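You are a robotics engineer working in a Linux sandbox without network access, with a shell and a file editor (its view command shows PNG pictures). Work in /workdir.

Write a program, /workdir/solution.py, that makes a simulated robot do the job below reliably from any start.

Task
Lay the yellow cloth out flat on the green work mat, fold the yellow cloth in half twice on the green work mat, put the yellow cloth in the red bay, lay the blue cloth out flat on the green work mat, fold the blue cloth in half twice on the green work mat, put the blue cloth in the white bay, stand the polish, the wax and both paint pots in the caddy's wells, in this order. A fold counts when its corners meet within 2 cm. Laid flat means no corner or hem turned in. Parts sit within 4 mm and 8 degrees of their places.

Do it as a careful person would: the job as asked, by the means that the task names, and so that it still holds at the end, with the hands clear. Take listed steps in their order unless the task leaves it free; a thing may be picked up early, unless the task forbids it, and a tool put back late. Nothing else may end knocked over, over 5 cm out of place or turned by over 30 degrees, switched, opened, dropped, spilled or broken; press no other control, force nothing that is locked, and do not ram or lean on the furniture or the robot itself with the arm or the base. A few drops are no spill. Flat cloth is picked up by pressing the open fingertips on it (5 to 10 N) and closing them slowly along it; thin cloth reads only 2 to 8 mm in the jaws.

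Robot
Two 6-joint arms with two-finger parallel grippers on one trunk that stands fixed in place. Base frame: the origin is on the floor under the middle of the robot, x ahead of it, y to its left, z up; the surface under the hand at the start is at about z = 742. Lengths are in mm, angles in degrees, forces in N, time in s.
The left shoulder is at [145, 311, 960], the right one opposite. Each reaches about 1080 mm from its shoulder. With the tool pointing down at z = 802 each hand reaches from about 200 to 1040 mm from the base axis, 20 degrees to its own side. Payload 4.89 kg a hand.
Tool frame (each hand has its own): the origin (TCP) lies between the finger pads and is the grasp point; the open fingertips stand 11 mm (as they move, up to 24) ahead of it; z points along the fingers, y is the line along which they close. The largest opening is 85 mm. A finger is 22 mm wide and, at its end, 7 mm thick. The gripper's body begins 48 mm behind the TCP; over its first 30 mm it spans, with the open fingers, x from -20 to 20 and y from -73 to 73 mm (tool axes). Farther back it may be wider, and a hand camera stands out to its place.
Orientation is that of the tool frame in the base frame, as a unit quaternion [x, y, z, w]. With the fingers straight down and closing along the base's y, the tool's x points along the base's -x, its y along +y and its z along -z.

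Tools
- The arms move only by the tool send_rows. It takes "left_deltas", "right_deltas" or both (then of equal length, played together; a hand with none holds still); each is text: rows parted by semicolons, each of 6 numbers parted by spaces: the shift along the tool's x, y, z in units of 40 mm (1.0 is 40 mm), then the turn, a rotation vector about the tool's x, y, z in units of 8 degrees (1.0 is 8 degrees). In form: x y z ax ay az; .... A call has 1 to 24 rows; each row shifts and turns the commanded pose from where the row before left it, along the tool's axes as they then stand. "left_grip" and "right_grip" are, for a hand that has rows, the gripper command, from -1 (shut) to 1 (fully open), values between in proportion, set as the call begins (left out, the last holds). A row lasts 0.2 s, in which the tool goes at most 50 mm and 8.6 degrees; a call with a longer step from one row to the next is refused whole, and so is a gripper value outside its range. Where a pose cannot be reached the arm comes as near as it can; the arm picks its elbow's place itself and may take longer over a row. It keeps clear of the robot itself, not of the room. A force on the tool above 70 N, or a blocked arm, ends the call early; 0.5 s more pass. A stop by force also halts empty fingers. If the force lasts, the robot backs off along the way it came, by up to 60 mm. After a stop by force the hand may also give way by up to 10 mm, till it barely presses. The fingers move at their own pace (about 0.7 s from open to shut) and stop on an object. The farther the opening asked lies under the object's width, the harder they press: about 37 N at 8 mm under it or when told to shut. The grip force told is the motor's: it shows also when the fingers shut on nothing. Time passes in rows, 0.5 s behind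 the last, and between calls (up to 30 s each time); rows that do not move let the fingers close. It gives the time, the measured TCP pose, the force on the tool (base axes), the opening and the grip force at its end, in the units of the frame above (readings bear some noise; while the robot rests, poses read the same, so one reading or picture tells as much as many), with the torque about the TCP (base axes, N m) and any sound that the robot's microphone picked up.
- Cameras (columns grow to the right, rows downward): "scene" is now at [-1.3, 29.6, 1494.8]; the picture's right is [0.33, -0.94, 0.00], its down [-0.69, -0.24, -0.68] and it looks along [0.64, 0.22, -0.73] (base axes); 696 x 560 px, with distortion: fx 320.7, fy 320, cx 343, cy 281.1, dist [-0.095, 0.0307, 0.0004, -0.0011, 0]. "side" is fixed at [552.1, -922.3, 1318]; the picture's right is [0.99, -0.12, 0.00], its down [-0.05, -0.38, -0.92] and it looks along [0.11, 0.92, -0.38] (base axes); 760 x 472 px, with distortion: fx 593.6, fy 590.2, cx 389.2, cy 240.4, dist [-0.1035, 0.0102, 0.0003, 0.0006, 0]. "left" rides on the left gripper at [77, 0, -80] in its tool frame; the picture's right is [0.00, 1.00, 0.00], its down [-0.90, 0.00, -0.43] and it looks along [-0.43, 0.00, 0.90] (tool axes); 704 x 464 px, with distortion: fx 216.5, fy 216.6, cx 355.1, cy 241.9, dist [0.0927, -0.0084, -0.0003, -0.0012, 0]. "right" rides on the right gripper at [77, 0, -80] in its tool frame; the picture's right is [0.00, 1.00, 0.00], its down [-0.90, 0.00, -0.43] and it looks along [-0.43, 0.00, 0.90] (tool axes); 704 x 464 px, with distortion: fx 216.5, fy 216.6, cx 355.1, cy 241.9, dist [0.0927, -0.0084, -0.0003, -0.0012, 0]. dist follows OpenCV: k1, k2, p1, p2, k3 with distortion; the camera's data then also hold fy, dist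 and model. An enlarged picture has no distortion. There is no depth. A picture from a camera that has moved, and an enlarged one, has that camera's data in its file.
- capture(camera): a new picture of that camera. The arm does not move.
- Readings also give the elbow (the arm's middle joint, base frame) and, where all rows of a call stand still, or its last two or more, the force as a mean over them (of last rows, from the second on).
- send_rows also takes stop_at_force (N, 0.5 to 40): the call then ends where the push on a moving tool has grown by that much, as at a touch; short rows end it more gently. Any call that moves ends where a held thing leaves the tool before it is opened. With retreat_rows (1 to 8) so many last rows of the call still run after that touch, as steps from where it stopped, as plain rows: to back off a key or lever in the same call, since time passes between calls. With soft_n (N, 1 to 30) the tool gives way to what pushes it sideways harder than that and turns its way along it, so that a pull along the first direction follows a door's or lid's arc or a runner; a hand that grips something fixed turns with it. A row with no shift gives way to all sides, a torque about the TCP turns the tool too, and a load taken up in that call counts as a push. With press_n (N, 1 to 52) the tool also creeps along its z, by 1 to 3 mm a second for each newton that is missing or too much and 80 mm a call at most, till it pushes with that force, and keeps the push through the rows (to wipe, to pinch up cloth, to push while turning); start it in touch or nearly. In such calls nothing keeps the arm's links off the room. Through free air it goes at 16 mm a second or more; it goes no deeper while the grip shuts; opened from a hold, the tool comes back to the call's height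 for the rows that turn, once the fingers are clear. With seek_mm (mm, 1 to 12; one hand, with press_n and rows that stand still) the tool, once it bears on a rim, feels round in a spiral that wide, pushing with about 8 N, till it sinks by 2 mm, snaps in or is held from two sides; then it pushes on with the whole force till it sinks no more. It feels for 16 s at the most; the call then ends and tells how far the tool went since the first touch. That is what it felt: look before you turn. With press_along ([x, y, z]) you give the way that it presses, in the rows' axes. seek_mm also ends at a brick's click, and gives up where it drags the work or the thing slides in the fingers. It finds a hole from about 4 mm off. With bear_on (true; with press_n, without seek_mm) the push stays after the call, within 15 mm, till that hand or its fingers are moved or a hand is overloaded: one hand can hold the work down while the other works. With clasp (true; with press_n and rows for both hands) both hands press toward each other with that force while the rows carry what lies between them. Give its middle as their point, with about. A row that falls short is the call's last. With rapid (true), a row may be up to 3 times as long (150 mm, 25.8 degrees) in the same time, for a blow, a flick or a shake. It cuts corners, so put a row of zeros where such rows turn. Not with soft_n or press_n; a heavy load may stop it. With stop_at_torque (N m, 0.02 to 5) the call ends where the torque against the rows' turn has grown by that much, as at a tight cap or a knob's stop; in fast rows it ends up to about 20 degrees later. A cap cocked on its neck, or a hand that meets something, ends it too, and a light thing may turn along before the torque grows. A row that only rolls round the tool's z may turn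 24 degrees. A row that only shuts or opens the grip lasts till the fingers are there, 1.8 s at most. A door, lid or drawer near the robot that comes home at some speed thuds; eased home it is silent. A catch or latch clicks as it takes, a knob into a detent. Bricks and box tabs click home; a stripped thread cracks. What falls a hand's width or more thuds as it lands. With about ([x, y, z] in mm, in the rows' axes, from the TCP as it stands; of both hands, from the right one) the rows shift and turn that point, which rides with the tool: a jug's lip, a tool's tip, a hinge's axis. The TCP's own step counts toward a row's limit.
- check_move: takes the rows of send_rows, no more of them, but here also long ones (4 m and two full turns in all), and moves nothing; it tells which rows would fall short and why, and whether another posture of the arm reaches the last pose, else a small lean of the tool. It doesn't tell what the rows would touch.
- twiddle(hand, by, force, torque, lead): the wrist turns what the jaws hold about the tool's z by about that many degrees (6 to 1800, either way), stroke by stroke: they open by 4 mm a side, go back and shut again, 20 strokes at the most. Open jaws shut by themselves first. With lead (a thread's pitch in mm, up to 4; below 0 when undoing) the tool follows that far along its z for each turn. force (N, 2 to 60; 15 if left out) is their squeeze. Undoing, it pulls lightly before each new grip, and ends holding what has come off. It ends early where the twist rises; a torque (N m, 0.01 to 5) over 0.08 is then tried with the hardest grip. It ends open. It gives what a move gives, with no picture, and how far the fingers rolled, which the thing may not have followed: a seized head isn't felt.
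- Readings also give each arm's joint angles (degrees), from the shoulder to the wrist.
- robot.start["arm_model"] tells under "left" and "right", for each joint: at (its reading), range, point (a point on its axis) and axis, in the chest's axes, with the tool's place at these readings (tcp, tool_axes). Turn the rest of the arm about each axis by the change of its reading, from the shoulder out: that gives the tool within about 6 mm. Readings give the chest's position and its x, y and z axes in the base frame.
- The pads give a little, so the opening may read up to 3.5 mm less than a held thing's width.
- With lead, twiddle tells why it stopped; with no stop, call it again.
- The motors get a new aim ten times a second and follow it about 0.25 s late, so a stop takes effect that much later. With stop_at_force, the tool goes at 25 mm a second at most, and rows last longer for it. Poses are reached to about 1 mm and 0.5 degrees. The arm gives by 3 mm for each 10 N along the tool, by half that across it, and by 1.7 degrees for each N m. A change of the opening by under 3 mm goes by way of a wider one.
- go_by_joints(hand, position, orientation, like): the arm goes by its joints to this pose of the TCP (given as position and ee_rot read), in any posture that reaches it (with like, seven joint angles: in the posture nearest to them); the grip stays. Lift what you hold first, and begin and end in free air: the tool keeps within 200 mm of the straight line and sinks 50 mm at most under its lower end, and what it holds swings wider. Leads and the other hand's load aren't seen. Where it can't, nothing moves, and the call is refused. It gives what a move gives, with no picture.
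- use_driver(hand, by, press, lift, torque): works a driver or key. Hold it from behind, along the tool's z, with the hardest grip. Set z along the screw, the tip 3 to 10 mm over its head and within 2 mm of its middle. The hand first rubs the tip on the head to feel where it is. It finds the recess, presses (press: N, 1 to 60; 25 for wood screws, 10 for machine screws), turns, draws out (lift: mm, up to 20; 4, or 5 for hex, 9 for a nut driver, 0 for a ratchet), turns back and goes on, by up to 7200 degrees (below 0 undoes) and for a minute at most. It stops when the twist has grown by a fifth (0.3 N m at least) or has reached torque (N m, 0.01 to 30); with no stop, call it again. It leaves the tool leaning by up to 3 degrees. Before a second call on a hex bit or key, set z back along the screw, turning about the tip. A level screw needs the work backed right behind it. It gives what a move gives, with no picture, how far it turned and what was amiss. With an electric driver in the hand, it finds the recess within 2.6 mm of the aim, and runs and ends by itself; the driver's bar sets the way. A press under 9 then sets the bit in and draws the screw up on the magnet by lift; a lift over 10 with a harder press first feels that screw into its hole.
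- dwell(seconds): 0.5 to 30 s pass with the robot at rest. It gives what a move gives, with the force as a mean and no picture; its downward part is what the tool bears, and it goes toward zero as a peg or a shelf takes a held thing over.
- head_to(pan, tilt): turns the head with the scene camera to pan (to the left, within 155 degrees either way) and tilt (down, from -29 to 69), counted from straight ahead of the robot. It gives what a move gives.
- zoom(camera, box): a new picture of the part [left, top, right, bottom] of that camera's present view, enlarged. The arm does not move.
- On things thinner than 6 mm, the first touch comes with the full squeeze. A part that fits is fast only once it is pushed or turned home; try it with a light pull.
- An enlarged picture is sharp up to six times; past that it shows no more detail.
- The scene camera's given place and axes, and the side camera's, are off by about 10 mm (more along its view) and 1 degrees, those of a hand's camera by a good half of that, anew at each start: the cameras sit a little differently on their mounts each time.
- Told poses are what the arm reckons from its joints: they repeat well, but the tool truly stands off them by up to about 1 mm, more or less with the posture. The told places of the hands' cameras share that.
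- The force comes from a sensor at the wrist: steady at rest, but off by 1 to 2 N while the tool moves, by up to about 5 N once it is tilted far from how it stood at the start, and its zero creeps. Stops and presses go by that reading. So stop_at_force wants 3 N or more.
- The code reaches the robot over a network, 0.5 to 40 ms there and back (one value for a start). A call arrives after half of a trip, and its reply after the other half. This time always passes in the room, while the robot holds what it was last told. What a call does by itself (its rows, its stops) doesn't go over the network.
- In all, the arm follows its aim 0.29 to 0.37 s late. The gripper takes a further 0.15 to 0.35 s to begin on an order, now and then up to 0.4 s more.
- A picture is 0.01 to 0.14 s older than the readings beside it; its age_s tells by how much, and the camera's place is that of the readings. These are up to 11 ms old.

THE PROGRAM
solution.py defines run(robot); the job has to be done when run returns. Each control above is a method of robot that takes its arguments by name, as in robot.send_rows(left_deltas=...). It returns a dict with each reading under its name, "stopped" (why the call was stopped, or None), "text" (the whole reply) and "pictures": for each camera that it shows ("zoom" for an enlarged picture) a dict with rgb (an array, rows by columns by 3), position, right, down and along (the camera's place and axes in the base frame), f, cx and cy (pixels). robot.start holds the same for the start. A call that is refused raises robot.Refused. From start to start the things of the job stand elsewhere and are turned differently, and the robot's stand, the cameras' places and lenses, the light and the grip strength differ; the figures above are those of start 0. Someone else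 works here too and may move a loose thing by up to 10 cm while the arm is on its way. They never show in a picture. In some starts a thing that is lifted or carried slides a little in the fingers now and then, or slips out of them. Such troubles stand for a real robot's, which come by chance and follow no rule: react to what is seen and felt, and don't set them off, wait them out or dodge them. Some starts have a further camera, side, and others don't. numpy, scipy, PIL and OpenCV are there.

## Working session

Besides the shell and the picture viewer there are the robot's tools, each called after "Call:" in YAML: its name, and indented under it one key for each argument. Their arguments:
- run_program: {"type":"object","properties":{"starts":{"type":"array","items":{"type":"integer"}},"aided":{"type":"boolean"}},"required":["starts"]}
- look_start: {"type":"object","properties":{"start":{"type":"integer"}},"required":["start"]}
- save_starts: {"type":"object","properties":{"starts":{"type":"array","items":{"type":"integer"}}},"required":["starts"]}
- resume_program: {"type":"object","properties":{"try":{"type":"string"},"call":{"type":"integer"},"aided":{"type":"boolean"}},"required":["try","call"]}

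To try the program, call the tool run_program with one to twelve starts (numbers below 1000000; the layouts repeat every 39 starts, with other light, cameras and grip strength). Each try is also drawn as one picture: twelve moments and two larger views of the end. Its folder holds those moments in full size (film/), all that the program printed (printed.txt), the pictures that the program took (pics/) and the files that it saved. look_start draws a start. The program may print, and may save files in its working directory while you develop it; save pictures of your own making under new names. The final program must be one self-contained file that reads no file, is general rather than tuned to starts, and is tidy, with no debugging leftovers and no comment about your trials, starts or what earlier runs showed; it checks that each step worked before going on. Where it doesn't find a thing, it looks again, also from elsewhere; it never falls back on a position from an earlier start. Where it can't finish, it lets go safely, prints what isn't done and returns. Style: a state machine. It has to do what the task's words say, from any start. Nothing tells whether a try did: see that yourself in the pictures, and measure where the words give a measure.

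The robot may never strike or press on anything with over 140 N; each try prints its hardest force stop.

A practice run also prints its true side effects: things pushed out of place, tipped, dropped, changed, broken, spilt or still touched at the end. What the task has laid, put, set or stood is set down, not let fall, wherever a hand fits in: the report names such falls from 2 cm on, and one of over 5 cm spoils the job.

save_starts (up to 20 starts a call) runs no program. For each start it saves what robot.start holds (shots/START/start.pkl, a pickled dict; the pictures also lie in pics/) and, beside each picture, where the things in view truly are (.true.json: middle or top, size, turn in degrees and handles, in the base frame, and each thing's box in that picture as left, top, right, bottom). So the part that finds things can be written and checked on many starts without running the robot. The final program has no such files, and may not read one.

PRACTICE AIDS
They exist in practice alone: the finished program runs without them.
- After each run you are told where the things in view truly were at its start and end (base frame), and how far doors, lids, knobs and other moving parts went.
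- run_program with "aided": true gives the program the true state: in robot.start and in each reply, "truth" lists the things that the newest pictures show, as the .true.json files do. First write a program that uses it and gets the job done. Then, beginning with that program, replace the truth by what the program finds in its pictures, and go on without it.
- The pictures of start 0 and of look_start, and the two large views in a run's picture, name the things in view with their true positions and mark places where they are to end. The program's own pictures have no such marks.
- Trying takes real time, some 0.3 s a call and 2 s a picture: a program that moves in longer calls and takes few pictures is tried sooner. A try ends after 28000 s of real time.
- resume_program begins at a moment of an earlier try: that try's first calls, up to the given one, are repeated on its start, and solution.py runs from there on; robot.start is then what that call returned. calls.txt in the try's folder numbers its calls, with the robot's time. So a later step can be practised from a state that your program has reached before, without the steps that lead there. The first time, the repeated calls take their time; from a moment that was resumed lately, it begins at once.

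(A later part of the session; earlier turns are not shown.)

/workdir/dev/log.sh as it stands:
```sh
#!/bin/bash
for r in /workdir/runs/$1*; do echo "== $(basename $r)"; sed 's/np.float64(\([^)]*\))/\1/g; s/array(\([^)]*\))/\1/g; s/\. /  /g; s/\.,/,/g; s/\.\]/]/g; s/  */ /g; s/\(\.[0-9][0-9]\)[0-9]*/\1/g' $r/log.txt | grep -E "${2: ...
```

```bash
cd /workdir; dev/log.sh 064_start5 '' 200 | grep -v 'shut\|pull\|drawn' | head -50;  dev/log.sh 064_start9 '' 200 | grep -v 'shut\|pull\|drawn' | head -40
```

```text
== 064_start5
[24 37s] e [-0.3 -1.1] [0 0]
[36 53s] e [-0.7 -0.8] [45 0]
[48 69s] e [-0.3 -0.7] [0 0]
[60 88s] e [-0.2 -0.5] [0 0]
[62 91s] Y inspect > trail 0.29 T 0.29 
[73 126s] Y inspect > spread 0.41 T 0.41 
[90 168s] Y inspect > spread 0.64 T 0.62 
[116 224s] Y inspect > smooth 0.85 T 0.79 
[126 244s] Y inspect > spread 0.98 [251 247 239 251] [2 3 4 3] u2.8 T 0.93 [251 251 230 249 357 336]
[144 288s] Y inspect > smooth 0.88 [223 245 229 253] [0 4 2 0] u3.5 T 0.85 [245 223 240 229 343 320]
[155 309s] Y inspect > fold_once 1.01 [256 246 253 255] [4 5 3 3] u2.9 T 0.96 [251 253 242 251 361 344]
[172 348s] strip [ 77 59 76 305 -36 307] [246 112] [2 3 2] T [11 14] [ 74 306 3 69 62 19 79 57 17 73 293 9]
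[179 360s] Y inspect > spread 0.52 T 0.48 
[190 393s] Y inspect > spread 0.35 T 0.33 
[208 436s] Y inspect > spread 0.72 T 0.68 
[227 477s] Y inspect > smooth 0.95 [218 246 249 246] [1 1 6 0] u4.7 T 0.91 [244 227 246 244 346 334]
[238 498s] Y inspect > fold_once 1.01 [254 245 250 250] [5 2 4 0] u2.9 T 0.96 [254 243 251 245 350 351]
[249 522s] TEXT ['stopped in row 4 (left hand): the held thing left the tool; the commanded pose is now the measured one']
[249 522s] SETBACK fold_once stopped in row 4 (left hand): the held thing left the tool; the commanded pose is now the ([601, 441, 31, -94, -0, -0], 0.0) ([582, 212, 30, -94, -0, 0], 2.5)
[256 535s] Y inspect > spread 0.83 T 0.8 
[273 576s] Y inspect > smooth 0.93 [225 248 224 259] [5 2 5 0] u3.0 T 0.88 [244 241 224 247 337 339]
[284 597s] Y inspect > fold_once 1.02 [252 247 252 257] [5 2 4 5] u3.1 T 0.98 [253 248 249 247 354 351]
[303 635s] strip [ 77 66 79 304 -40 308] [238 119] [0 6 1] T [4 7] [ 80 64 22 74 63 18 75 304 1 76 300 1]
[307 642s] flat 15 62 83 2.0 26
[315 662s] Y check_square > put_away 0.27 [131 136 126 126] [3 4 5 3] u4.4 T 0.26 [ 5 18 3 25 23 20]
[324 679s] TEXT ['stopped in row 1 (right hand): the held thing left the tool; the commanded pose is now the measured one']
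[324 679s] SETBACK put_away stopped in row 1 (right hand): the held thing left the tool; the commanded pose is now the ([501, 473, 200, -0, -0, -0], 29.7) ([565, 260, 2, -3, -0, 9], 9.5)
[330 689s] Y inspect > spread 0.27 T 0.26 
[343 721s] Y inspect > spread 0.59 T 0.56 
[359 764s] Y inspect > spread 0.79 T 0.75 
[377 808s] Y inspect > smooth 0.90 [231 247 221 258] [1 3 2 0] u2.9 T 0.86 [249 224 250 216 329 336]
[387 827s] Y inspect > fold_once 1.02 [252 250 253 258] [3 3 2 5] u2.8 T 0.96 [249 254 251 252 353 359]
[404 866s] strip [ 79 60 81 302 -46 306] [242 127] [1 4 3] T [2 8] [ 80 298 4 80 54 21 75 55 15 79 300 4]
[408 873s] flat 15 64 77 6.7 27
[416 894s] Y check_square > put_away 0.27 [132 131 126 125] [1 4 1 4] u3.2 T 0.27 [20 11 16 2 17 19]
[429 915s] loop 698 -4.14 14.5 3.9
[435 931s] Y check_bay > check_bay 0.24 [117 121 124 125] [4 2 1 0] u5.3 T 0.25 [15 14 25 1 23 16]
[435 931s] bay ([-71.1, -71.2], [58.2, 62 ])
[455 977s] Y inspect > spread 0.39 T 0.37 
[473 1020s] Y inspect > spread 0.48 T 0.46 
[491 1060s] Y inspect > spread 0.57 T 0.53 
[507 1101s] Y inspect > spread 0.46 T 0.44 
== 064_start9
[24 36s] e [-0.2 0.1] [-75 20]
[35 53s] e [-0.1 -0.8] [0 0]
[46 68s] e [-0.1 0.2] [0 4]
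[51 76s] SETBACK clear_mat the fingers missed the paint pot ([693, 102, 21, 0, 0, 0], 15.0) ([ 400, -399, 200, 60, 0, -0], 85.0)
[55 81s] SETBACK clear_mat the paint pot is no longer where it was ([694, 102, 121, 0, 0, -0], 85.0) ([ 400, -399, 200, 60, 0, -0], 85.0)
[76 113s] e [ 0.2 -0.2] [0 0]
[78 116s] Y inspect > trail 0.21 T 0.21 
[92 155s] Y inspect > spread 0.41 T 0.4 
[110 200s] Y inspect > spread 0.39 T 0.37 
[128 242s] Y inspect > smooth 0.86 [234 254 206 232] [3 2 7 0] u12.0 T 0.82 [234 245 209 252 345 319]
[138 262s] Y inspect > fold_once 0.99 [252 252 242 243] [4 2 6 2] u2.9 T 0.95 [252 248 237 251 360 338]
[155 302s] strip [ 64 47 88 299 -45 301] [253 133] [16 3 2] T [13 23] [ 63 50 5 65 61 12 89 296 1 67 291 2]
[162 313s] Y inspect > spread 0.50 T 0.48 
[177 354s] Y inspect > spread 0.39 T 0.36 
[196 399s] Y inspect > spread 0.78 T 0.75 
[212 440s] Y inspect > spread 0.87 [227 216 234 261] [ 3 0 0 46] u5.5 T 0.81 [224 222 199 198 331 259]
[221 461s] TEXT ['stopped in row 4 (right hand): the held thing left the tool; the commanded pose is now the measured one']
[221 461s] SETBACK spread stopped in row 4 (right hand): the held thing left the tool; the commanded pose is now the ([515, 40, 35, -1, 0, -0], 2.1) ([712, 31, 33, 169, -0, -0], 0.0)
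[228 473s] Y inspect > spread 0.85 T 0.81 
[244 514s] Y inspect > spread 0.86 [227 246 195 247] [11 0 2 0] u12.9 T 0.82 [229 212 169 249 304 300]
[260 554s] Y inspect > smooth 0.97 [240 252 228 255] [6 5 3 4] u3.6 T 0.93 [240 246 222 250 350 328]
[266 567s] Y inspect > fold_once 1.03 [255 256 246 258] [2 4 2 3] u2.6 T 0.98 [250 256 248 250 355 355]
[284 609s] strip [ 79 55 79 304 -49 306] [249 128] [6 2 1] T [4 4] [ 75 55 21 74 59 20 77 304 1 79 301 1]
[288 620s] flat -202 64 72 2.1 16
[297 643s] Y check_square > inspect 0.27 [131 139 127 127] [ 1 2 12 8] u4.1 T 0.26 [13 9 3 24 21 12]
[299 645s] Y inspect > spread 0.28 T 0.26 
[313 680s] Y inspect > spread 0.26 T 0.25 
[326 716s] Y inspect > spread 0.41 T 0.38 
[342 759s] Y inspect > spread 0.45 T 0.43 
[361 803s] Y inspect > spread 0.76 T 0.71 
[378 845s] Y inspect > smooth 0.90 [221 253 219 257] [ 2 4 12 0] u2.9 T 0.84 [217 252 206 229 329 311]
[387 863s] Y inspect > spread 1.02 [249 254 250 257] [ 0 5 11 4] u2.8 T 0.96 [249 253 240 231 354 333]
[403 903s] Y inspect > smooth 0.91 [235 259 224 251] [ 1 5 13 3] u3.1 T 0.86 [233 250 209 236 336 320]
[413 922s] Y inspect > spread 1.02 [253 256 249 254] [ 0 4 11 1] u2.8 T 0.97 [249 254 241 235 357 335]
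[428 960s] Y inspect > smooth 0.91 [234 259 228 251] [ 0 5 13 5] u3.0 T 0.87 [233 250 211 237 338 321]
[435 976s] Y inspect > spread 1.02 [253 255 248 255] [ 0 4 11 2] u2.9 T 0.97 [249 256 241 236 358 336]
[449 1012s] Y inspect > smooth 0.92 [235 257 226 254] [ 1 4 12 4] u3.0 T 0.88 [234 252 211 238 339 322]
[457 1029s] Y inspect > spread 1.03 [253 257 249 256] [ 0 5 12 1] u2.8 T 0.96 [250 255 241 237 359 336]
[471 1066s] Y inspect > smooth 0.92 [229 260 224 253] [ 2 5 12 2] u3.0 T 0.88 [225 254 211 237 338 318]
```

```bash
cd /workdir; cat dev/squares.py; grep -l 'check_square\|SQUARE\|square' runs/05[2-9]*/log.txt runs/06*/log.txt | tr '\n' ' '; dev/log.sh 052 'strip|flat |check_square|check_bay' 170
```

```text
exec(open('/workdir/dev/sol.py').read())
import re
ims=[];lab=[]
for r in [r for p in sys.argv[1].split(',') for r in ([p] if os.path.isdir('/workdir/runs/'+p) else runs(p))]:
    st=pickle.load(open(f'/workdir/runs/{r}/state.pk','rb')); K=Frame(st[3],st[4])
    for l in open(f'/workdir/runs/{r}/log.txt'):
        if re.search('check_square >|check_bay >',l):
            c=int(l[1:].split()[0]); d=load(f'/workdir/runs/{r}/c{c:04d}_zoom.pkl'); col='blue' if 'blue' in d['tag'] else 'yellow'; t=d['truth'].get(col+' cloth'); v=View(d,st[0]); im=np.ascontiguousarray(d['rgb'][...,::-1])
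            if t:
                C=np.array(t['own_corners']); print(r,c,np.c_[K.offsets(C[:,:2]),C[:,2]-742].round().astype(int).tolist())
                for i,p in enumerate(v.pixels(C)): cv2.circle(im,tuple(p.astype(int).tolist()),3,(255,0,255),1)
            ims.append(im); lab.append(f"{r[4:]} c{c}")
cv2.imwrite('/tmp/m.png',montage(ims,int(sys.argv[2]),float(sys.argv[3]),lab))
runs/052_start10/log.txt runs/052_start17/log.txt runs/052_start31/log.txt runs/052_start37/log.txt runs/052_start5/log.txt runs/052_start7/log.txt runs/064_start12/log.txt runs/064_start5/log.txt runs/064_start9/log.txt == 052_start0
== 052_start1
== 052_start10
[146 287s] strip [ 79 55 86 303 -43 305] [248 128] [1 4 2] T [ 4 20] [ 85 298 3 80 63 40 79 58 21 83 301 3]
[150 294s] flat 15 64 72 2.0 27
[158 314s] Y check_square > put_away 0.27 [133 127 133 129] [1 4 4 8] T 0.27 [14 4 8 3 10 12]
[167 336s] Y check_bay > check_bay 0.28 [130 147 155 130] [ 8 3 29 6] T 0.28 [ 9 41 38 3 36 8]
== 052_start12
== 052_start17
[142 267s] strip [122 65 122 304 -6 305] [239 128] [6 4 1] T [ 7 12] [119 302 1 117 296 4 118 53 7 116 64 11]
[146 274s] flat 15 107 82 1.2 27
[286 584s] strip [122 62 124 304 -6 306] [242 129] [7 4 1] T [ 6 28] [115 57 20 89 68 18 120 300 1 120 301 7]
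[290 590s] flat 15 107 79 1.9 27
[298 610s] Y check_square > inspect 0.27 [132 134 131 132] [ 3 4 4 17] T 0.26 [30 28 3 23 25 28]
== 052_start22
[304 622s] strip [ 86 63 89 307 -41 307] [244 130] [4 3 4] T [ 7 26] [ 86 306 1 85 299 1 77 59 7 81 64 32]
[308 628s] flat 15 71 80 0.0 49
[515 1082s] strip [ 82 61 80 307 -42 308] [246 122] [2 3 8] T [2 9] [ 81 62 32 76 64 25 77 307 2 79 306 1]
[519 1088s] flat 14 67 78 0.0 42
== 052_start3
== 052_start31
[691 1329s] strip [ 79 58 82 305 -44 307] [248 126] [5 6 1] T [ 4 11] [ 80 296 2 77 62 31 80 63 20 80 300 3]
[695 1336s] flat 15 64 75 2.0 25
[703 1356s] Y check_square > put_away 0.27 [132 133 132 126] [1 4 8 4] T 0.26 [16 6 13 4 16 13]
[712 1378s] Y check_bay > check_bay 0.28 [123 155 154 127] [ 6 5 28 5] T 0.28 [10 38 35 4 32 7]
== 052_start37
[141 269s] strip [ 80 62 81 307 -45 307] [245 126] [0 2 2] T [2 5] [ 85 305 1 83 306 2 84 61 22 81 65 22]
[145 280s] flat -200 65 79 2.0 14
[154 303s] Y check_square > put_away 0.27 [133 135 130 127] [2 3 9 3] T 0.26 [ 2 12 12 7 14 6]
[163 327s] Y check_bay > check_bay 0.26 [127 141 131 120] [ 1 3 13 0] T 0.27 [ 1 7 34 28 8 27]
[440 922s] strip [ 81 54 81 304 -44 308] [250 126] [12 7 2] T [ 7 17] [ 78 65 7 76 64 24 79 292 3 78 299 1]
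[444 934s] flat -200 66 71 1.7 17
[453 957s] B check_square > put_away 0.26 [129 124 122 123] [2 2 3 0] T 0.25 [14 23 5 25 22 24]
[462 981s] B check_bay > check_bay 0.27 [132 150 145 123] [ 5 2 33 0] T 0.27 [36 27 5 34 29 28]
== 052_start5
[229 461s] strip [ 66 47 81 307 -43 304] [261 124] [14 6 0] T [15 25] [ 64 59 5 64 286 0 76 307 4 69 62 19]
[364 780s] strip [ 77 61 87 304 -43 306] [243 130] [15 7 2] T [11 55] [ 84 296 6 83 294 17 78 70 7 35 104 14]
[454 987s] strip [ 79 58 85 307 -51 306] [249 136] [18 5 9] T [27 50] [ 28 69 22 75 71 5 83 298 18 59 304 8]
[537 1170s] strip [ 80 58 87 307 -43 306] [248 130] [0 8 2] T [ 3 16] [ 84 300 1 81 61 22 80 57 37 82 302 1]
[541 1177s] flat 15 65 75 2.0 26
[549 1197s] Y check_square > inspect 0.28 [130 140 136 128] [ 1 3 8 11] T 0.27 [10 12 19 2 20 10]
[634 1398s] strip [ 79 67 82 304 -42 308] [236 124] [5 3 1] T [ 8 15] [ 80 303 6 74 292 14 83 70 17 79 72 10]
[638 1405s] flat 15 64 84 2.0 24
== 052_start7
[122 237s] strip [118 74 126 309 -2 306] [235 128] [0 8 2] T [10 18] [119 303 9 121 297 1 113 62 5 121 66 21]
[126 244s] flat 15 103 91 2.0 24
[134 263s] Y check_square > put_away 0.27 [133 128 132 129] [1 2 4 7] T 0.26 [ 8 17 18 10 18 15]
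[143 287s] Y check_bay > check_bay 0.26 [127 129 129 130] [1 3 4 6] T 0.25 [ 3 22 19 7 22 8]
[505 1049s] strip [126 66 127 308 3 308] [242 124] [10 5 2] T [1 8] [123 301 1 119 62 8 119 61 9 123 303 9]
[509 1056s] flat 15 111 83 8.2 30
[517 1076s] B check_square > put_away 0.26 [135 138 129 124] [ 2 7 9 12] T 0.26 [ 97 104 21 3 22 98]
[526 1098s] B check_bay > check_bay 0.26 [131 130 126 122] [1 5 8 2] T 0.25 [85 83 15 5 20 85]
== 052_start9
```

```bash
cd /workdir; python3 dev/squares.py 052,064 6 0.42; python3 dev/tagged.py 2>&1 | tail -1; cat dev/tagged.py
```

```text
052_start5 549 [[82, 299, 1], [89, 306, 3], [89, 318, 1], [81, 301, 1]]
052_start7 134 [[117, 297, 1], [120, 290, 1], [118, 292, 18], [123, 304, 5]]
052_start7 143 [[-59, 67, 7], [-57, 65, 5], [-56, 51, 22], [-54, 67, 12]]
052_start7 517 [[121, 294, 1], [73, 215, 31], [116, 309, 17], [123, 295, 3]]
052_start7 526 [[176, 63, 5], [143, -14, 21], [167, 65, 23], [175, 64, 10]]
052_start10 158 [[83, 291, 3], [86, 305, 1], [86, 301, 3], [82, 294, 3]]
052_start10 167 [[-77, 73, 8], [-75, 82, 8], [-50, 50, 5], [-79, 75, 8]]
052_start17 298 [[116, 316, 14], [92, 302, 4], [119, 295, 1], [120, 298, 1]]
052_start31 703 [[79, 291, 2], [83, 307, 2], [84, 305, 8], [78, 295, 3]]
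052_start31 712 [[-77, 72, 8], [-76, 81, 12], [-52, 54, 5], [-79, 75, 9]]
052_start37 154 [[83, 303, 1], [81, 304, 2], [78, 316, 1], [82, 307, 7]]
052_start37 163 [[-53, 73, 5], [-54, 73, 6], [-58, 79, 6], [-49, 48, 16]]
052_start37 453 [[74, 290, 25], [62, 289, 18], [80, 289, 4], [78, 293, 1]]
052_start37 462 [[177, 47, 20], [148, 67, 26], [166, 70, 6], [165, 75, 5]]
064_start5 315 [[81, 322, 1], [80, 317, 3], [74, 300, 1], [76, 298, 1]]
064_start5 416 [[78, 293, 1], [81, 308, 14], [79, 298, 17], [78, 295, 1]]
064_start5 435 [[-59, 58, 7], [-62, 55, 21], [-59, 41, 23], [-59, 59, 6]]
064_start9 297 [[66, 315, 3], [72, 304, 5], [76, 297, 1], [77, 294, 1]]
064_start12 180 [[118, 293, 20], [123, 297, 1], [124, 294, 1], [87, 221, 11]]
IndexError: list index out of range
exec(open('/workdir/dev/sol.py').read())
r,cols,scale=sys.argv[1],int(sys.argv[2]),float(sys.argv[3]); lo,hi=(int(sys.argv[4]),int(sys.argv[5])) if len(sys.argv)>4 else (3,9999)
ims=[];lab=[]
for f in sorted(glob.glob(f'/workdir/runs/{r}*/c*.pkl')):
    d=load(f); c=int(f.split('/c')[-1][:4])
    if lo<=c<=hi and (len(sys.argv)<7 or d['tag'].startswith(sys.argv[6])): ims.append(d['rgb'][...,::-1]); lab.append(f"c{c} {d['tag']}")
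cv2.imwrite('/tmp/m.png',montage(ims,cols,scale,lab)); print(len(ims))
```

View /tmp/m.png

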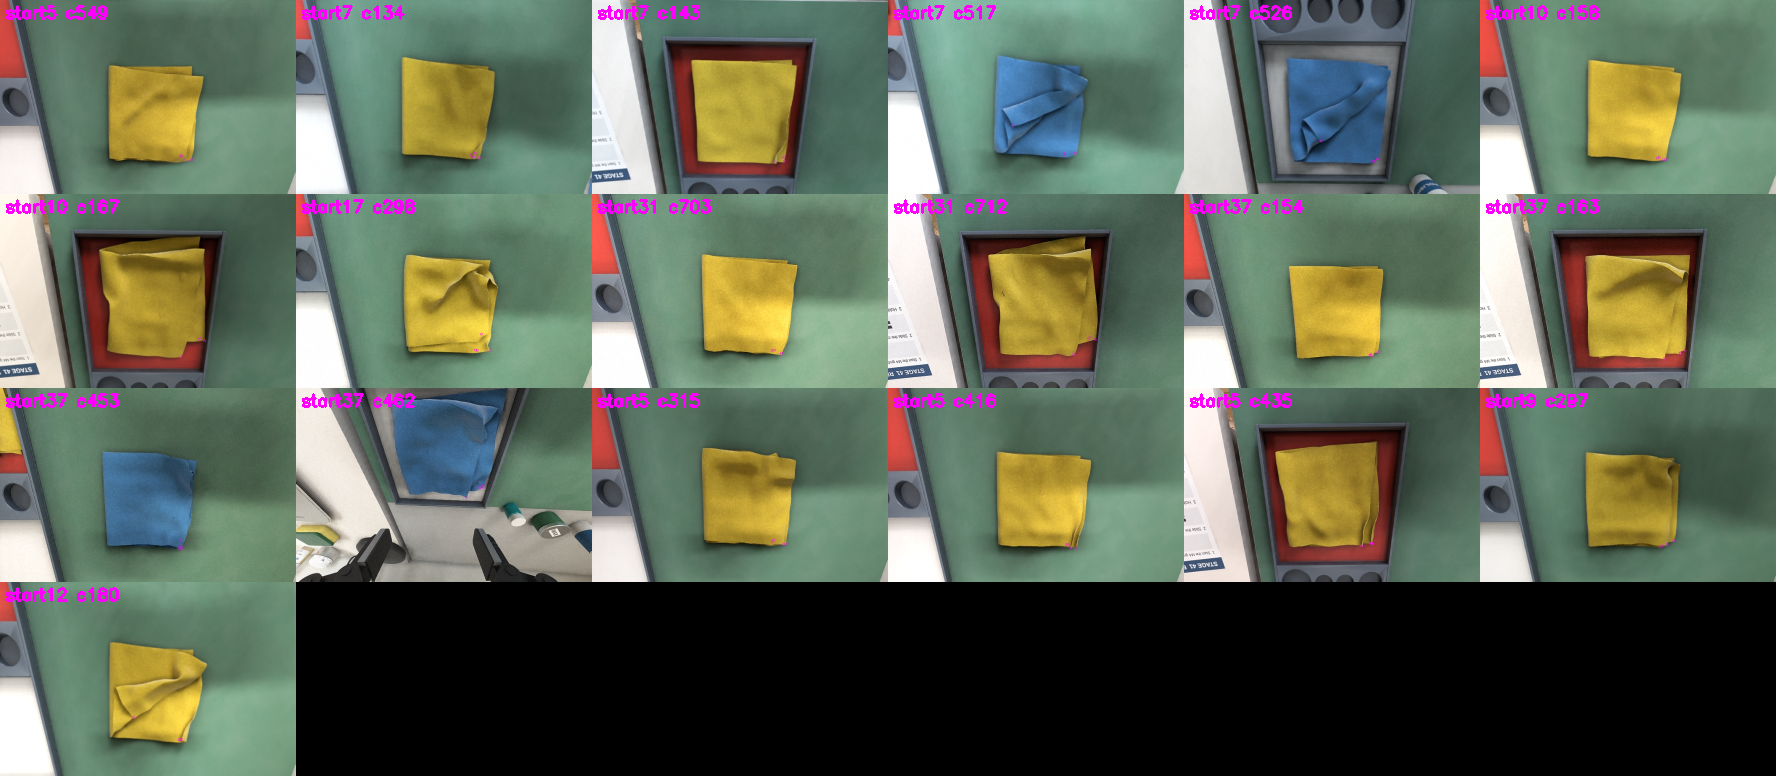

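```bash
cd /workdir; dev/log.sh 062 '' 200; dev/log.sh 063 '' 200; cat dev/e34.py; awk '$1>=416 && $1<=435' runs/064_start5/trace.txt | cut -c1-200
```

```text
== 062_start10
[6 320s] down 32.5 [ 0.5 -0.2 0.5] 13 [[83, 291, 3], [86, 304, 1], [86, 301, 3], [82, 294, 3]]
[9 323s] w22 22.3 [ 0.5 -0.6 0.2] 13 [[83, 291, 3], [86, 304, 1], [86, 300, 3], [82, 294, 3]]
[12 327s] w12 10.4 [ 0.4 -0.9 -0.1] 14 [[84, 292, 3], [88, 305, 1], [91, 292, 4], [83, 295, 3]]
[15 330s] w0 2.3 [ 0.8 -1.6 1.5] 20 [[85, 294, 3], [89, 305, 1], [94, 286, 4], [84, 297, 3]]
[17 333s] up 2.3 [ 0.1 -2.5 0.6] 29 [[50, 180, 3], [58, 181, 4], [45, 155, 4], [52, 183, 3]]
[19 337s] rim 2.3 [-0.2 -0.7 -1.2] 33 [[-45, 133, 2], [-41, 138, 1], [-33, 107, 7], [-46, 134, 2]]
[21 340s] in 2.3 [ 0.1 -1 -0.6] 35 [[-51, 65, 8], [-47, 67, 9], [-35, 37, 5], [-53, 67, 9]]
[26 347s] end 85.3 [ 0 -0.5 0.3] 35 [[-51, 65, 8], [-47, 67, 9], [-35, 37, 5], [-53, 67, 9]]
== 063_start10
[9 326s] -0.65 [ 1.6 -1.3 -1.1 -0 0 -0 ]
[10 326s] down 30.4 [ 0.1 -0.3 5.2] 13 [[83, 291, 3], [86, 304, 1], [86, 301, 3], [82, 294, 3]]
[12 328s] w25 25.5 [-0.5 -1.1 6 ] 13 [[83, 291, 3], [86, 304, 1], [86, 301, 3], [82, 294, 3]]
[14 329s] w20 19.7 [-0.1 -1.6 4.9] 14 [[83, 290, 3], [86, 304, 1], [86, 300, 3], [82, 293, 3]]
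[16 330s] w15 13.6 [ 0.4 -2 4.3] 13 [[83, 290, 3], [86, 303, 1], [86, 300, 3], [82, 293, 3]]
[18 332s] w10 9.6 [-0.1 -2.8 4.4] 15 [[83, 290, 3], [87, 304, 1], [86, 300, 3], [82, 293, 3]]
[20 333s] w0 3.2 [ 0.3 -2.5 4.4] 14 [[84, 292, 3], [88, 305, 1], [88, 301, 3], [84, 295, 3]]
[22 336s] up 3.2 [ 0.3 -2.3 0.8] 9 [[51, 193, 4], [59, 198, 4], [57, 196, 5], [52, 196, 4]]
[24 341s] rim 3.2 [ 0 -0.7 -1.3] 7 [[-51, 140, 3], [-49, 147, 3], [-49, 144, 4], [-52, 142, 3]]
[26 344s] in 3.2 [ 0.1 -0.8 -0.3] 4 [[-57, 70, 8], [-54, 73, 9], [-55, 71, 10], [-58, 73, 8]]
[31 350s] end 84.7 [ 0.7 -0.2 0.4] 4 [[-57, 70, 8], [-54, 73, 9], [-55, 71, 10], [-58, 73, 8]]
def SQ(S,C,tag):
    K=C.bench.caddy; TIPS(S,tag,RIGHT,(265,190,445,330)); c=OC(S,C.colour); DBG('  ',tag,C.arms.width(RIGHT),C.arms.force(RIGHT),pairs(c).max(),np.c_[K.offsets(c[:,:2]),c[:,2]].round().astype(int).tolist())
def GATHER(S,C,D,W,pin,widths):
    A=C.arms; o=C.outline; yaw=bearing(o.corners[1]-o.corners[0]); inward=heading(yaw+90); P=C.midline(0)[0]+D*inward
    def at(w,roll=None):
        roll=np.degrees(np.arcsin((pin-1.0)/(max(w,12)+7))) if roll is None else roll
        c,s=heading(roll); return pose(P-inward*c*w/2,pin-s*w/2,yaw,0,roll)
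    A.travel({LEFT:C.bench.vantage(C.bench.mat.at([-40,230]),200),RIGHT:raised(at(W),25)},W,rest=0)
    A.move(RIGHT,at(W),step=5,stop_at_force=8); SQ(S,C,'down')
    for w in widths:
        A.move(RIGHT,at(max(w,5)),opening=w,rest=0)
        if w in widths[1::2] or w==0: SQ(S,C,f'w{w}')
    return A.aims[RIGHT],inward
def TOW(S,C,grip,inward,end=-40):
    A=C.arms; bay=C.bay()
    tail = grip[:2] + TAIL * inward
    knots = np.array([tail, tail - 60 * inward, bay.at([0, 170]), bay.at([0, 110])])
    shares = np.linspace(0, 1, 11)[:, None]
    tails = shares ** [0, 1, 2, 3] * (1 - shares) ** [3, 2, 1, 0] * [1, 3, 3, 1] @ knots
    tails = np.vstack([tails, bay.at([[0, y] for y in np.linspace(90, TAIL + end, 5)])])
    stations = []
    for tail, course in zip(tails[1:], np.gradient(tails, axis=0)[1:]):
        place = tail + TAIL * unit(course)
        height = min(50, 13 + 0.8 * norm(place - grip[:2]), 19 + 0.6 * norm(tail - tails[-1]))
        tilt = min(35, np.degrees((place[0] - WRIST_NEAR) / 266) / max(-unit(course)[0], 0.01))
        stations.append({RIGHT: pose(place, height, bearing(-course) - 90, 0, tilt), "step": 12})
    stations[-1][RIGHT][5] = 28
    C.carry(stations[:3]); SQ(S,C,'up'); C.carry(stations[3:10]); SQ(S,C,'rim'); C.carry(stations[10:]); SQ(S,C,'in')
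    C.let_go([RIGHT], 22); C.look(bay.centre,120,200,10); SQ(S,C,'end')
def GATHER2(S,C,D,W,pin,widths):
    A=C.arms; o=C.outline; yaw=bearing(o.corners[1]-o.corners[0]); inward=heading(yaw+90); P=C.midline(0)[0]+D*inward
    def at(w):
        roll=np.degrees(np.arcsin(pin/(max(w,8)+7)))
        c,s=heading(roll); return pose(P-inward*c*w/2,s*(w/2+7),yaw,0,roll)
    A.travel({LEFT:C.bench.vantage(C.bench.mat.at([-40,230]),200),RIGHT:raised(at(W),25)},W,rest=0)
    C.press({RIGHT:at(W)},5); dz=A.aims[RIGHT][2]-at(W)[2]; DBG(dz,A.pose(RIGHT)-at(W)); SQ(S,C,'down')
    for w in widths:
        A.move(RIGHT,raised(at(max(w,5)),dz),opening=w,rest=0); SQ(S,C,f'w{w}')
    return A.aims[RIGHT],inward
417 897.1 l 13 [115.9 178.2   0. ] {'left_grip': -0.2941176470588235, 'right_grip': -0.2941176470588235} -> [500.2 473.8 200.6] F [0.3, -0.3, 0.0] m - w 30.5 
417 897.1 r 13 [-292.9  298.5  184.7] {'left_grip': -0.2941176470588235, 'right_grip': -0.2941176470588235} -> [566.  241.8  28.1] F [-0.4, -0.1, 1.0] m - w 29.7 
418 898.8 r 5 [ 0. -1. 14.] {} -> [566.2 241.4  14.3] F [-0.2, 0.5, 1.8] m 1.48 w 29.7 
419 900.7 r 6 [ 0.  -0.6  9. ] {'stop_at_force': 8} -> [566.6 241.5   4.6] F [0.0, 0.1, 1.4] m 1.29 w 29.7 
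420 902.1 r 4 [ 0.  -0.1  1.5] {} -> [566.5 241.5   3.1] F [-0.3, 0.7, 1.6] m 1.66 w 29.7 
421 903.6 r 4 [ 0.  -0.1  1.4] {} -> [566.5 241.4   1.9] F [-0.5, 0.5, 2.0] m 1.86 w 29.7 
422 905.1 r 4 [ 0.  -0.1  1.3] {} -> [566.6 241.3   0.6] F [0.0, 0.0, 2.0] m 2.21 w 30.0 
423 906.6 r 4 [ 0.  -0.1  1.2] {} -> [566.7 241.3   0.5] F [0.0, 0.1, 4.1] m 3.86 w 29.7 
424 908.1 r 4 [ 0.  -0.1  0.7] {} -> [566.7 241.4   0.5] F [-0.2, -0.6, 5.9] m 6.06 w 30.0 
425 909.6 r 1 [0.  2.2 0.1] {'right_grip': -0.4117647058823529} -> [566.6 243.    0.8] F [-0.7, -3.1, 7.2] m - w 25.5 
426 911.3 r 1 [0.  2.1 0.2] {'right_grip': -0.5294117647058824} -> [566.3 244.9   1.1] F [-0.6, -2.3, 7.4] m - w 20.7 
427 912.2 r 1 [-0.9  3.   4. ] {'right_grip': -0.6470588235294117} -> [567.2 247.3   1.1] F [-3.2, -7.1, 15.4] m - w 16.5 
428 913.7 r 1 [0.  1.7 0.2] {'right_grip': -0.7647058823529411} -> [568.  249.2   1.1] F [-1.1, -5.9, 14.8] m - w 11.2 
429 915.3 r 1 [0.  1.9 0.6] {'right_grip': -1.0} -> [568.4 252.1   0.6] F [1.3, -4.8, 14.5] m - w 3.9 
430 920.8 r 24 [  25.9 -145.  -149.2] {} -> [414.6 113.1  42.8] F [1.4, 1.1, 1.1] m - w 2.5 
431 924.3 r 14 [ -31.2 -110.9  -41. ] {} -> [438.6  -8.1  12.7] F [0.7, 0.9, 2.0] m - w 2.5 
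432 925.9 r 3 [0. 0. 0.] {'right_grip': -0.48235294117647054} -> [438.6  -8.1  12.7] F [1.0, 0.8, 2.1] m 2.21 w 22.4 
433 927.6 r 5 [  0.   11.7 -52.1] {} -> [438.4 -22.1  63.8] F [0.8, 0.4, 2.5] m - w 22.4 
434 930.7 l 12 [  16.6 -418.8    0. ] {'left_grip': 1.0, 'right_grip': 1.0} -> [482.5  54.7 198.9] F [-0.1, 0.8, 1.1] m - w 84.8 
434 930.7 r 12 [  63.7  -83.6 -160.8] {'left_grip': 1.0, 'right_grip': 1.0} -> [ 431.4 -177.9  195.3] F [-0.7, 0.6, 1.1] m - w 85.1 
```

```bash
cd /workdir; python3 dev/tagged.py 064_start 5 0.5 0 999 't in'; cp /tmp/m.png /tmp/m1.png; python3 dev/tagged.py 052_start 5 0.5 0 999 't in'; python3 -c "
import cv2,numpy as np
a=cv2.imread('/tmp/m1.png');b=cv2.imread('/tmp/m.png');w=max(a.shape[1],b.shape[1])
f=lambda x:np.pad(x,((0,0),(0,w-x.shape[1]),(0,0)))
cv2.imwrite('/tmp/m.png',np.vstack([f(a),f(b)]))"
```

```text
4
12
```

View /tmp/m.png

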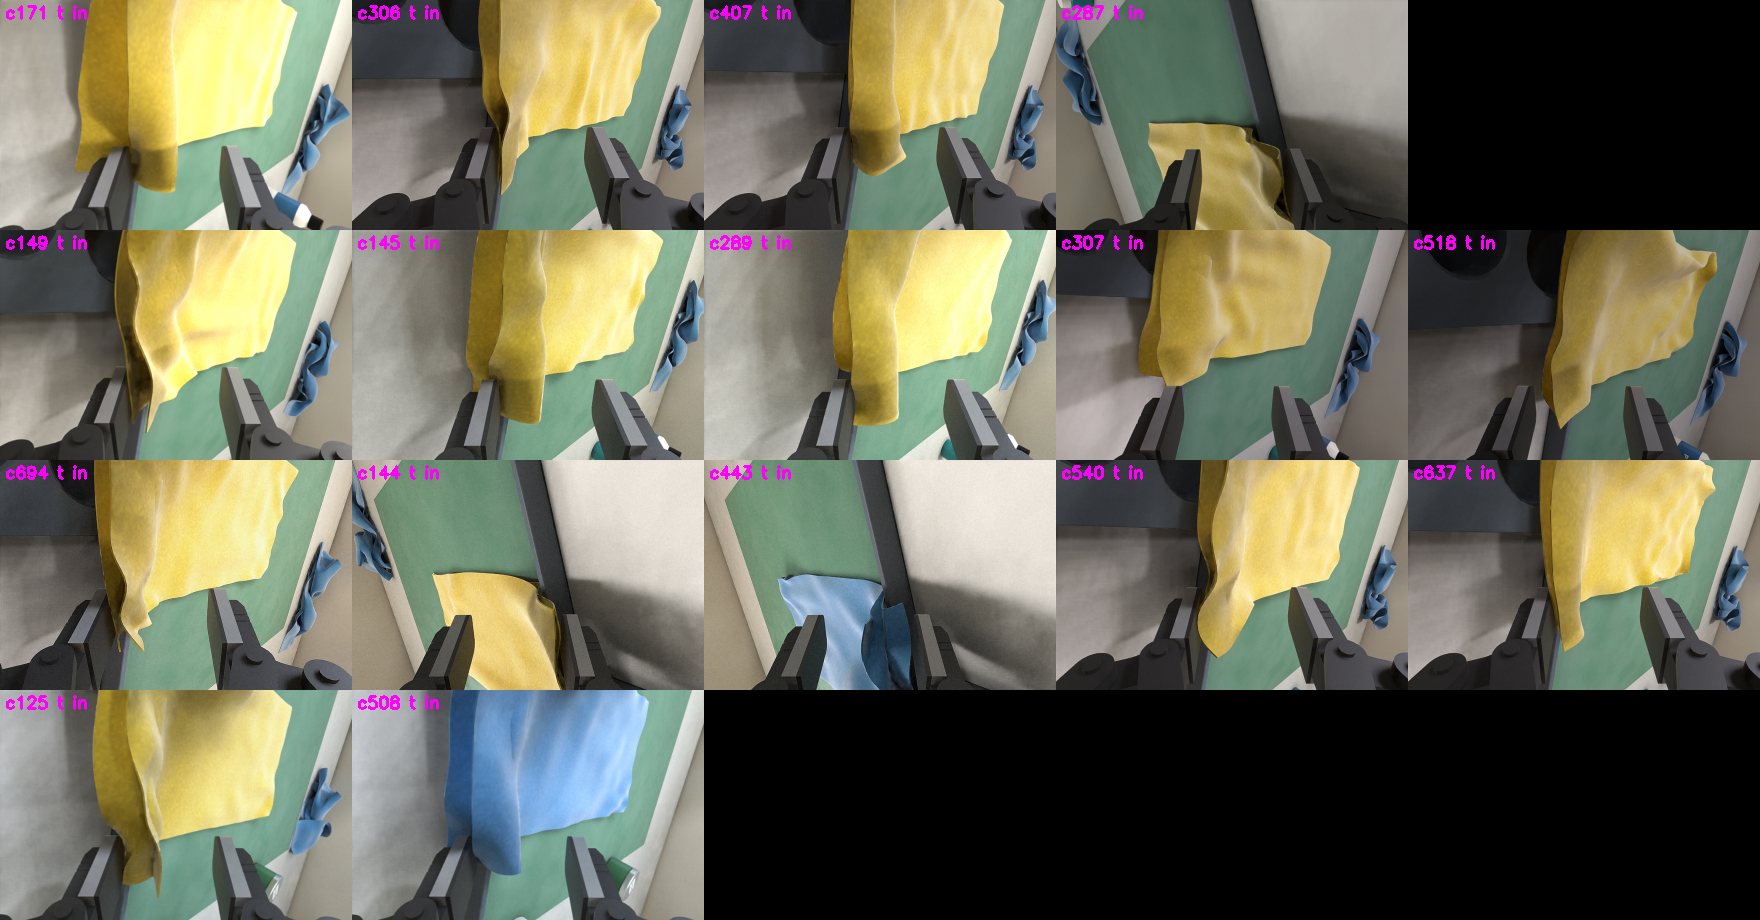

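```bash
cd /workdir; for i in $(seq 8 33); do echo "e$i $(stat -c %y dev/e$i.py | cut -c12-16) $(wc -l < dev/e$i.py): $(grep -o '^def [a-zA-Z_0-9]*' dev/e$i.py | cut -c5- | tr '\n' ' ') | $(grep -o '#.*' dev/e$i.py | head -3 | tr '\n' ' ' | cut -c1-200)"; done; grep -o '^def [a-zA-Z_0-9]*' dev/lib[012].py | tr '\n' ' '
```

```text
e8 11:57 31: safe_release park_all run  | 
e9 12:28 12: run  | 
e10 12:53 15: run  | 
e11 13:02 26: fold run  | 
e12 13:06 19: midfold run  | 
e13 13:09 22: edge_pinch run  | 
e14 13:14 21: nudge run  | 
e15 13:19 16: run  | 
e16 13:22 20: wide run  | 
e17 13:25 19: wide trial run  | 
e18 13:30 25: wide2 run  | 
e19 13:35 14: run  | 
e20 14:30 13: run  | 
e21 14:47 31: wide2 run  | 
e22 14:57 27: wide2 run  | 
e23 15:30 7: run  | 
e24 15:40 25: run  | 
e25 15:45 22: run  | 
e26 15:49 15: run  | 
e27 15:53 25: run  | 
e28 16:09 26: run  | 
e29 16:13 36: run  | 
e30 18:40 15: run  | 
e31 19:19 8: run  | 
e32 19:29 16: MX run  | 
e33 19:53 29: SPREAD DRAG  | 
dev/lib0.py:def rz dev/lib0.py:def ry dev/lib0.py:def rx dev/lib0.py:def ori dev/lib0.py:def tip dev/lib0.py:def pinch dev/lib0.py:def cl dev/lib0.py:def top dev/lib1.py:def rz dev/lib1.py:def ry dev/lib1.py:def rx dev/lib1.py:def ori dev/lib1.py:def ang dev/lib1.py:def unit dev/lib1.py:def wrap dev/lib1.py:def tip dev/lib1.py:def pinch dev/lib1.py:def cl dev/lib1.py:def top dev/lib1.py:def pinch2 dev/lib1.py:def project dev/lib1.py:def ortho dev/lib1.py:def campose dev/lib1.py:def closeup dev/lib2.py:def scoop 
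```

```bash
cd /workdir; cat dev/e13.py dev/e18.py | cut -c1-220; ls -la --time-style=+%H:%M runs | awk '{print $6,$7}' | sed -n 14,36p | tr '\n' ' '
```

```text
def edge_pinch(A,h,edge,n,inside,op,push,roll,steps=1,keep=0.0):
    """n: inward normal"""
    nat=0 if h==LEFT else 30; yaw=nat+wrap(bearing(n)-90-nat,180)
    p=tilted(pose(edge+inside*n,0,yaw),roll*n)
    A.move(h,raised(p,35),raised(p,7),opening=op,rest=0); A.feel(h,raised(p,-9),2,3); z=A.pose(h)[2]
    A.move(h,raised(A.aims[h],-push),rest=0); ret=lambda w:np.interp(w,[25,40,60],[0,1.4,4.8]); last=op
    for w in np.linspace(op,0,steps+1)[1:]:
        A.move(h,raised(shifted(A.aims[h],keep*(last-w)/2*n),ret(last)-ret(w)),opening=w); last=w
    DBG(h[0],inside,op,push,roll,steps,keep,'z',z,A.pose(h)[2],'F',A.force(h)[2],'w',A.width(h))
    return p
def run(robot):
    S,A,B=setup(robot); C=Cloth(B,'yellow')
    o,c=LOOK(S,C); f=heading(o.frame.yaw+90); s=-across(f)
    def E(side,x):
        p=o.frame.centre+side*125*f+x*s; return o.rim[np.linalg.norm(o.rim-p,axis=1).argmin()]-side*6*f
    A.move(LEFT,pose([520,600],200))
    for h,side,x,args in ((RIGHT,-1,-45,(20,30,2.8,0)),(RIGHT,-1,10,(16,46,2,1.5)),(LEFT,1,15,(14,44,1.3,1.5,3,1.0)),(LEFT,1,-40,(22,60,1.3,1.5,3,0))):
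        if h==LEFT and x>0: A.move(RIGHT,pose([450,100],150,30))
        p=edge_pinch(A,h,E(side,x),-side*f,*args); TIPS(S,'shut',h)
        A.move(h,raised(A.aims[h],30),step=10); TIPS(S,'lift',h,(240,170,470,400)); DBG(A.width(h),OC(S).ravel())
        A.move(h,raised(p,6),step=10,rest=0); A.stay([h],1,opening=40); A.move(h,raised(p,35),rest=0)
    LOOK(S,C)
ret=lambda w:np.interp(w,[25,40,60,85],[0,1.4,4.8,13])
def wide2(S,A,g,op,n,push):
    A.travel({h:raised(p,55) for h,p in g.items()},op,rest=0); A.follow([{h:raised(p,14) for h,p in g.items()}],rest=0)
    for h,p in g.items(): A.feel(h,raised(p,-15),2,3)
    A.follow([{h:raised(A.aims[h],-push[h]) for h in g}],rest=0); last=op
    TIPS(S,'down',RIGHT); DBG('down',OC(S).ravel())
    for w in np.linspace(op,0,n+1)[1:]:
        A.follow([{h:raised(A.aims[h],ret(last)-ret(w)) for h in g}],opening=w,rest=1); last=w
        DBG(w,*[(A.force(h),A.width(h)) for h in g]); TIPS(S,'w',RIGHT); DBG('     ',OC(S).ravel())
def run(robot):
    S,A,B=setup(robot); C=Cloth(B,'yellow')
    o,c=LOOK(S,C); f=heading(o.frame.yaw+90); s=-across(f); yaw=o.frame.yaw
    cs=o.frame.at(SQUARE*o.half); cs=np.array([o.rim[np.linalg.norm(o.rim-p,axis=1).argmin()] for p in cs]); DBG(cs.ravel())
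    near=lambda p:o.rim[(np.abs((o.rim-p)@f)*5+np.abs((o.rim-p)@s)).argmin()]
    N=near((cs[0]+cs[3])/2); O=near((cs[1]+cs[2])/2); DBG(N,O,yaw)
    g={RIGHT:pose(N+18*s,0,yaw,20),LEFT:pose(O-22*s,0,yaw,-20)}
    DBG(S.check_move(**A._deltas({h:[A.aims[h],raised(g[h],115),g[h]] for h in HANDS}))['text'])
    wide2(S,A,g,45,3,{RIGHT:4.5,LEFT:2})
    def st(way): return [C.station({h:tilted(pose(g[h][:2]-x*f,hh,g[h][3],g[h][4]),tr*30*f) for h in g},16) for x,hh,tr in way]
    back=60
    A.follow(st(((0,140,0),(-back,140,0))),rest=3); S.tag='up'; B.eye.whole(); TIPS(S,'up',RIGHT); DBG('up',OC(S).ravel(),*[(A.width(h),A.force(h)) for h in g])
    A.follow(st([(x-back,hh,tr) for x,hh,tr in ((15,110,0),(50,85,0.4),(100,48,1),(135,22,1),(150,14,1))]),rest=1); DBG('over',*[(A.width(h),A.force(h),A.pose(h)) for h in g]); TIPS(S,'over',RIGHT); DBG(OC(S).ravel())
    C.let_go(list(g))
    o,c=LOOK(S,C,'fold2'); DBG(OC(S).ravel())
    CLOSE(S,B,c[1,:2],-45,60); CLOSE(S,B,o.frame.centre-60*s-60*f,0,60)
11:34 010_start12 11:33 010_start2 11:34 010_start23 11:33 010_start3 11:33 010_start30 11:34 010_start31 11:34 010_start37 11:34 010_start5 11:33 010_start7 11:34 010_start8 11:33 010_start9 11:48 011_start18 11:49 011_start31 11:48 011_start37 11:49 011_start9 11:55 012_start31 11:54 012_start37 11:54 012_start9 12:04 013_start12 12:18 013_start2 12:07 013_start3 12:10 013_start7 12:27 014_start12 
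```

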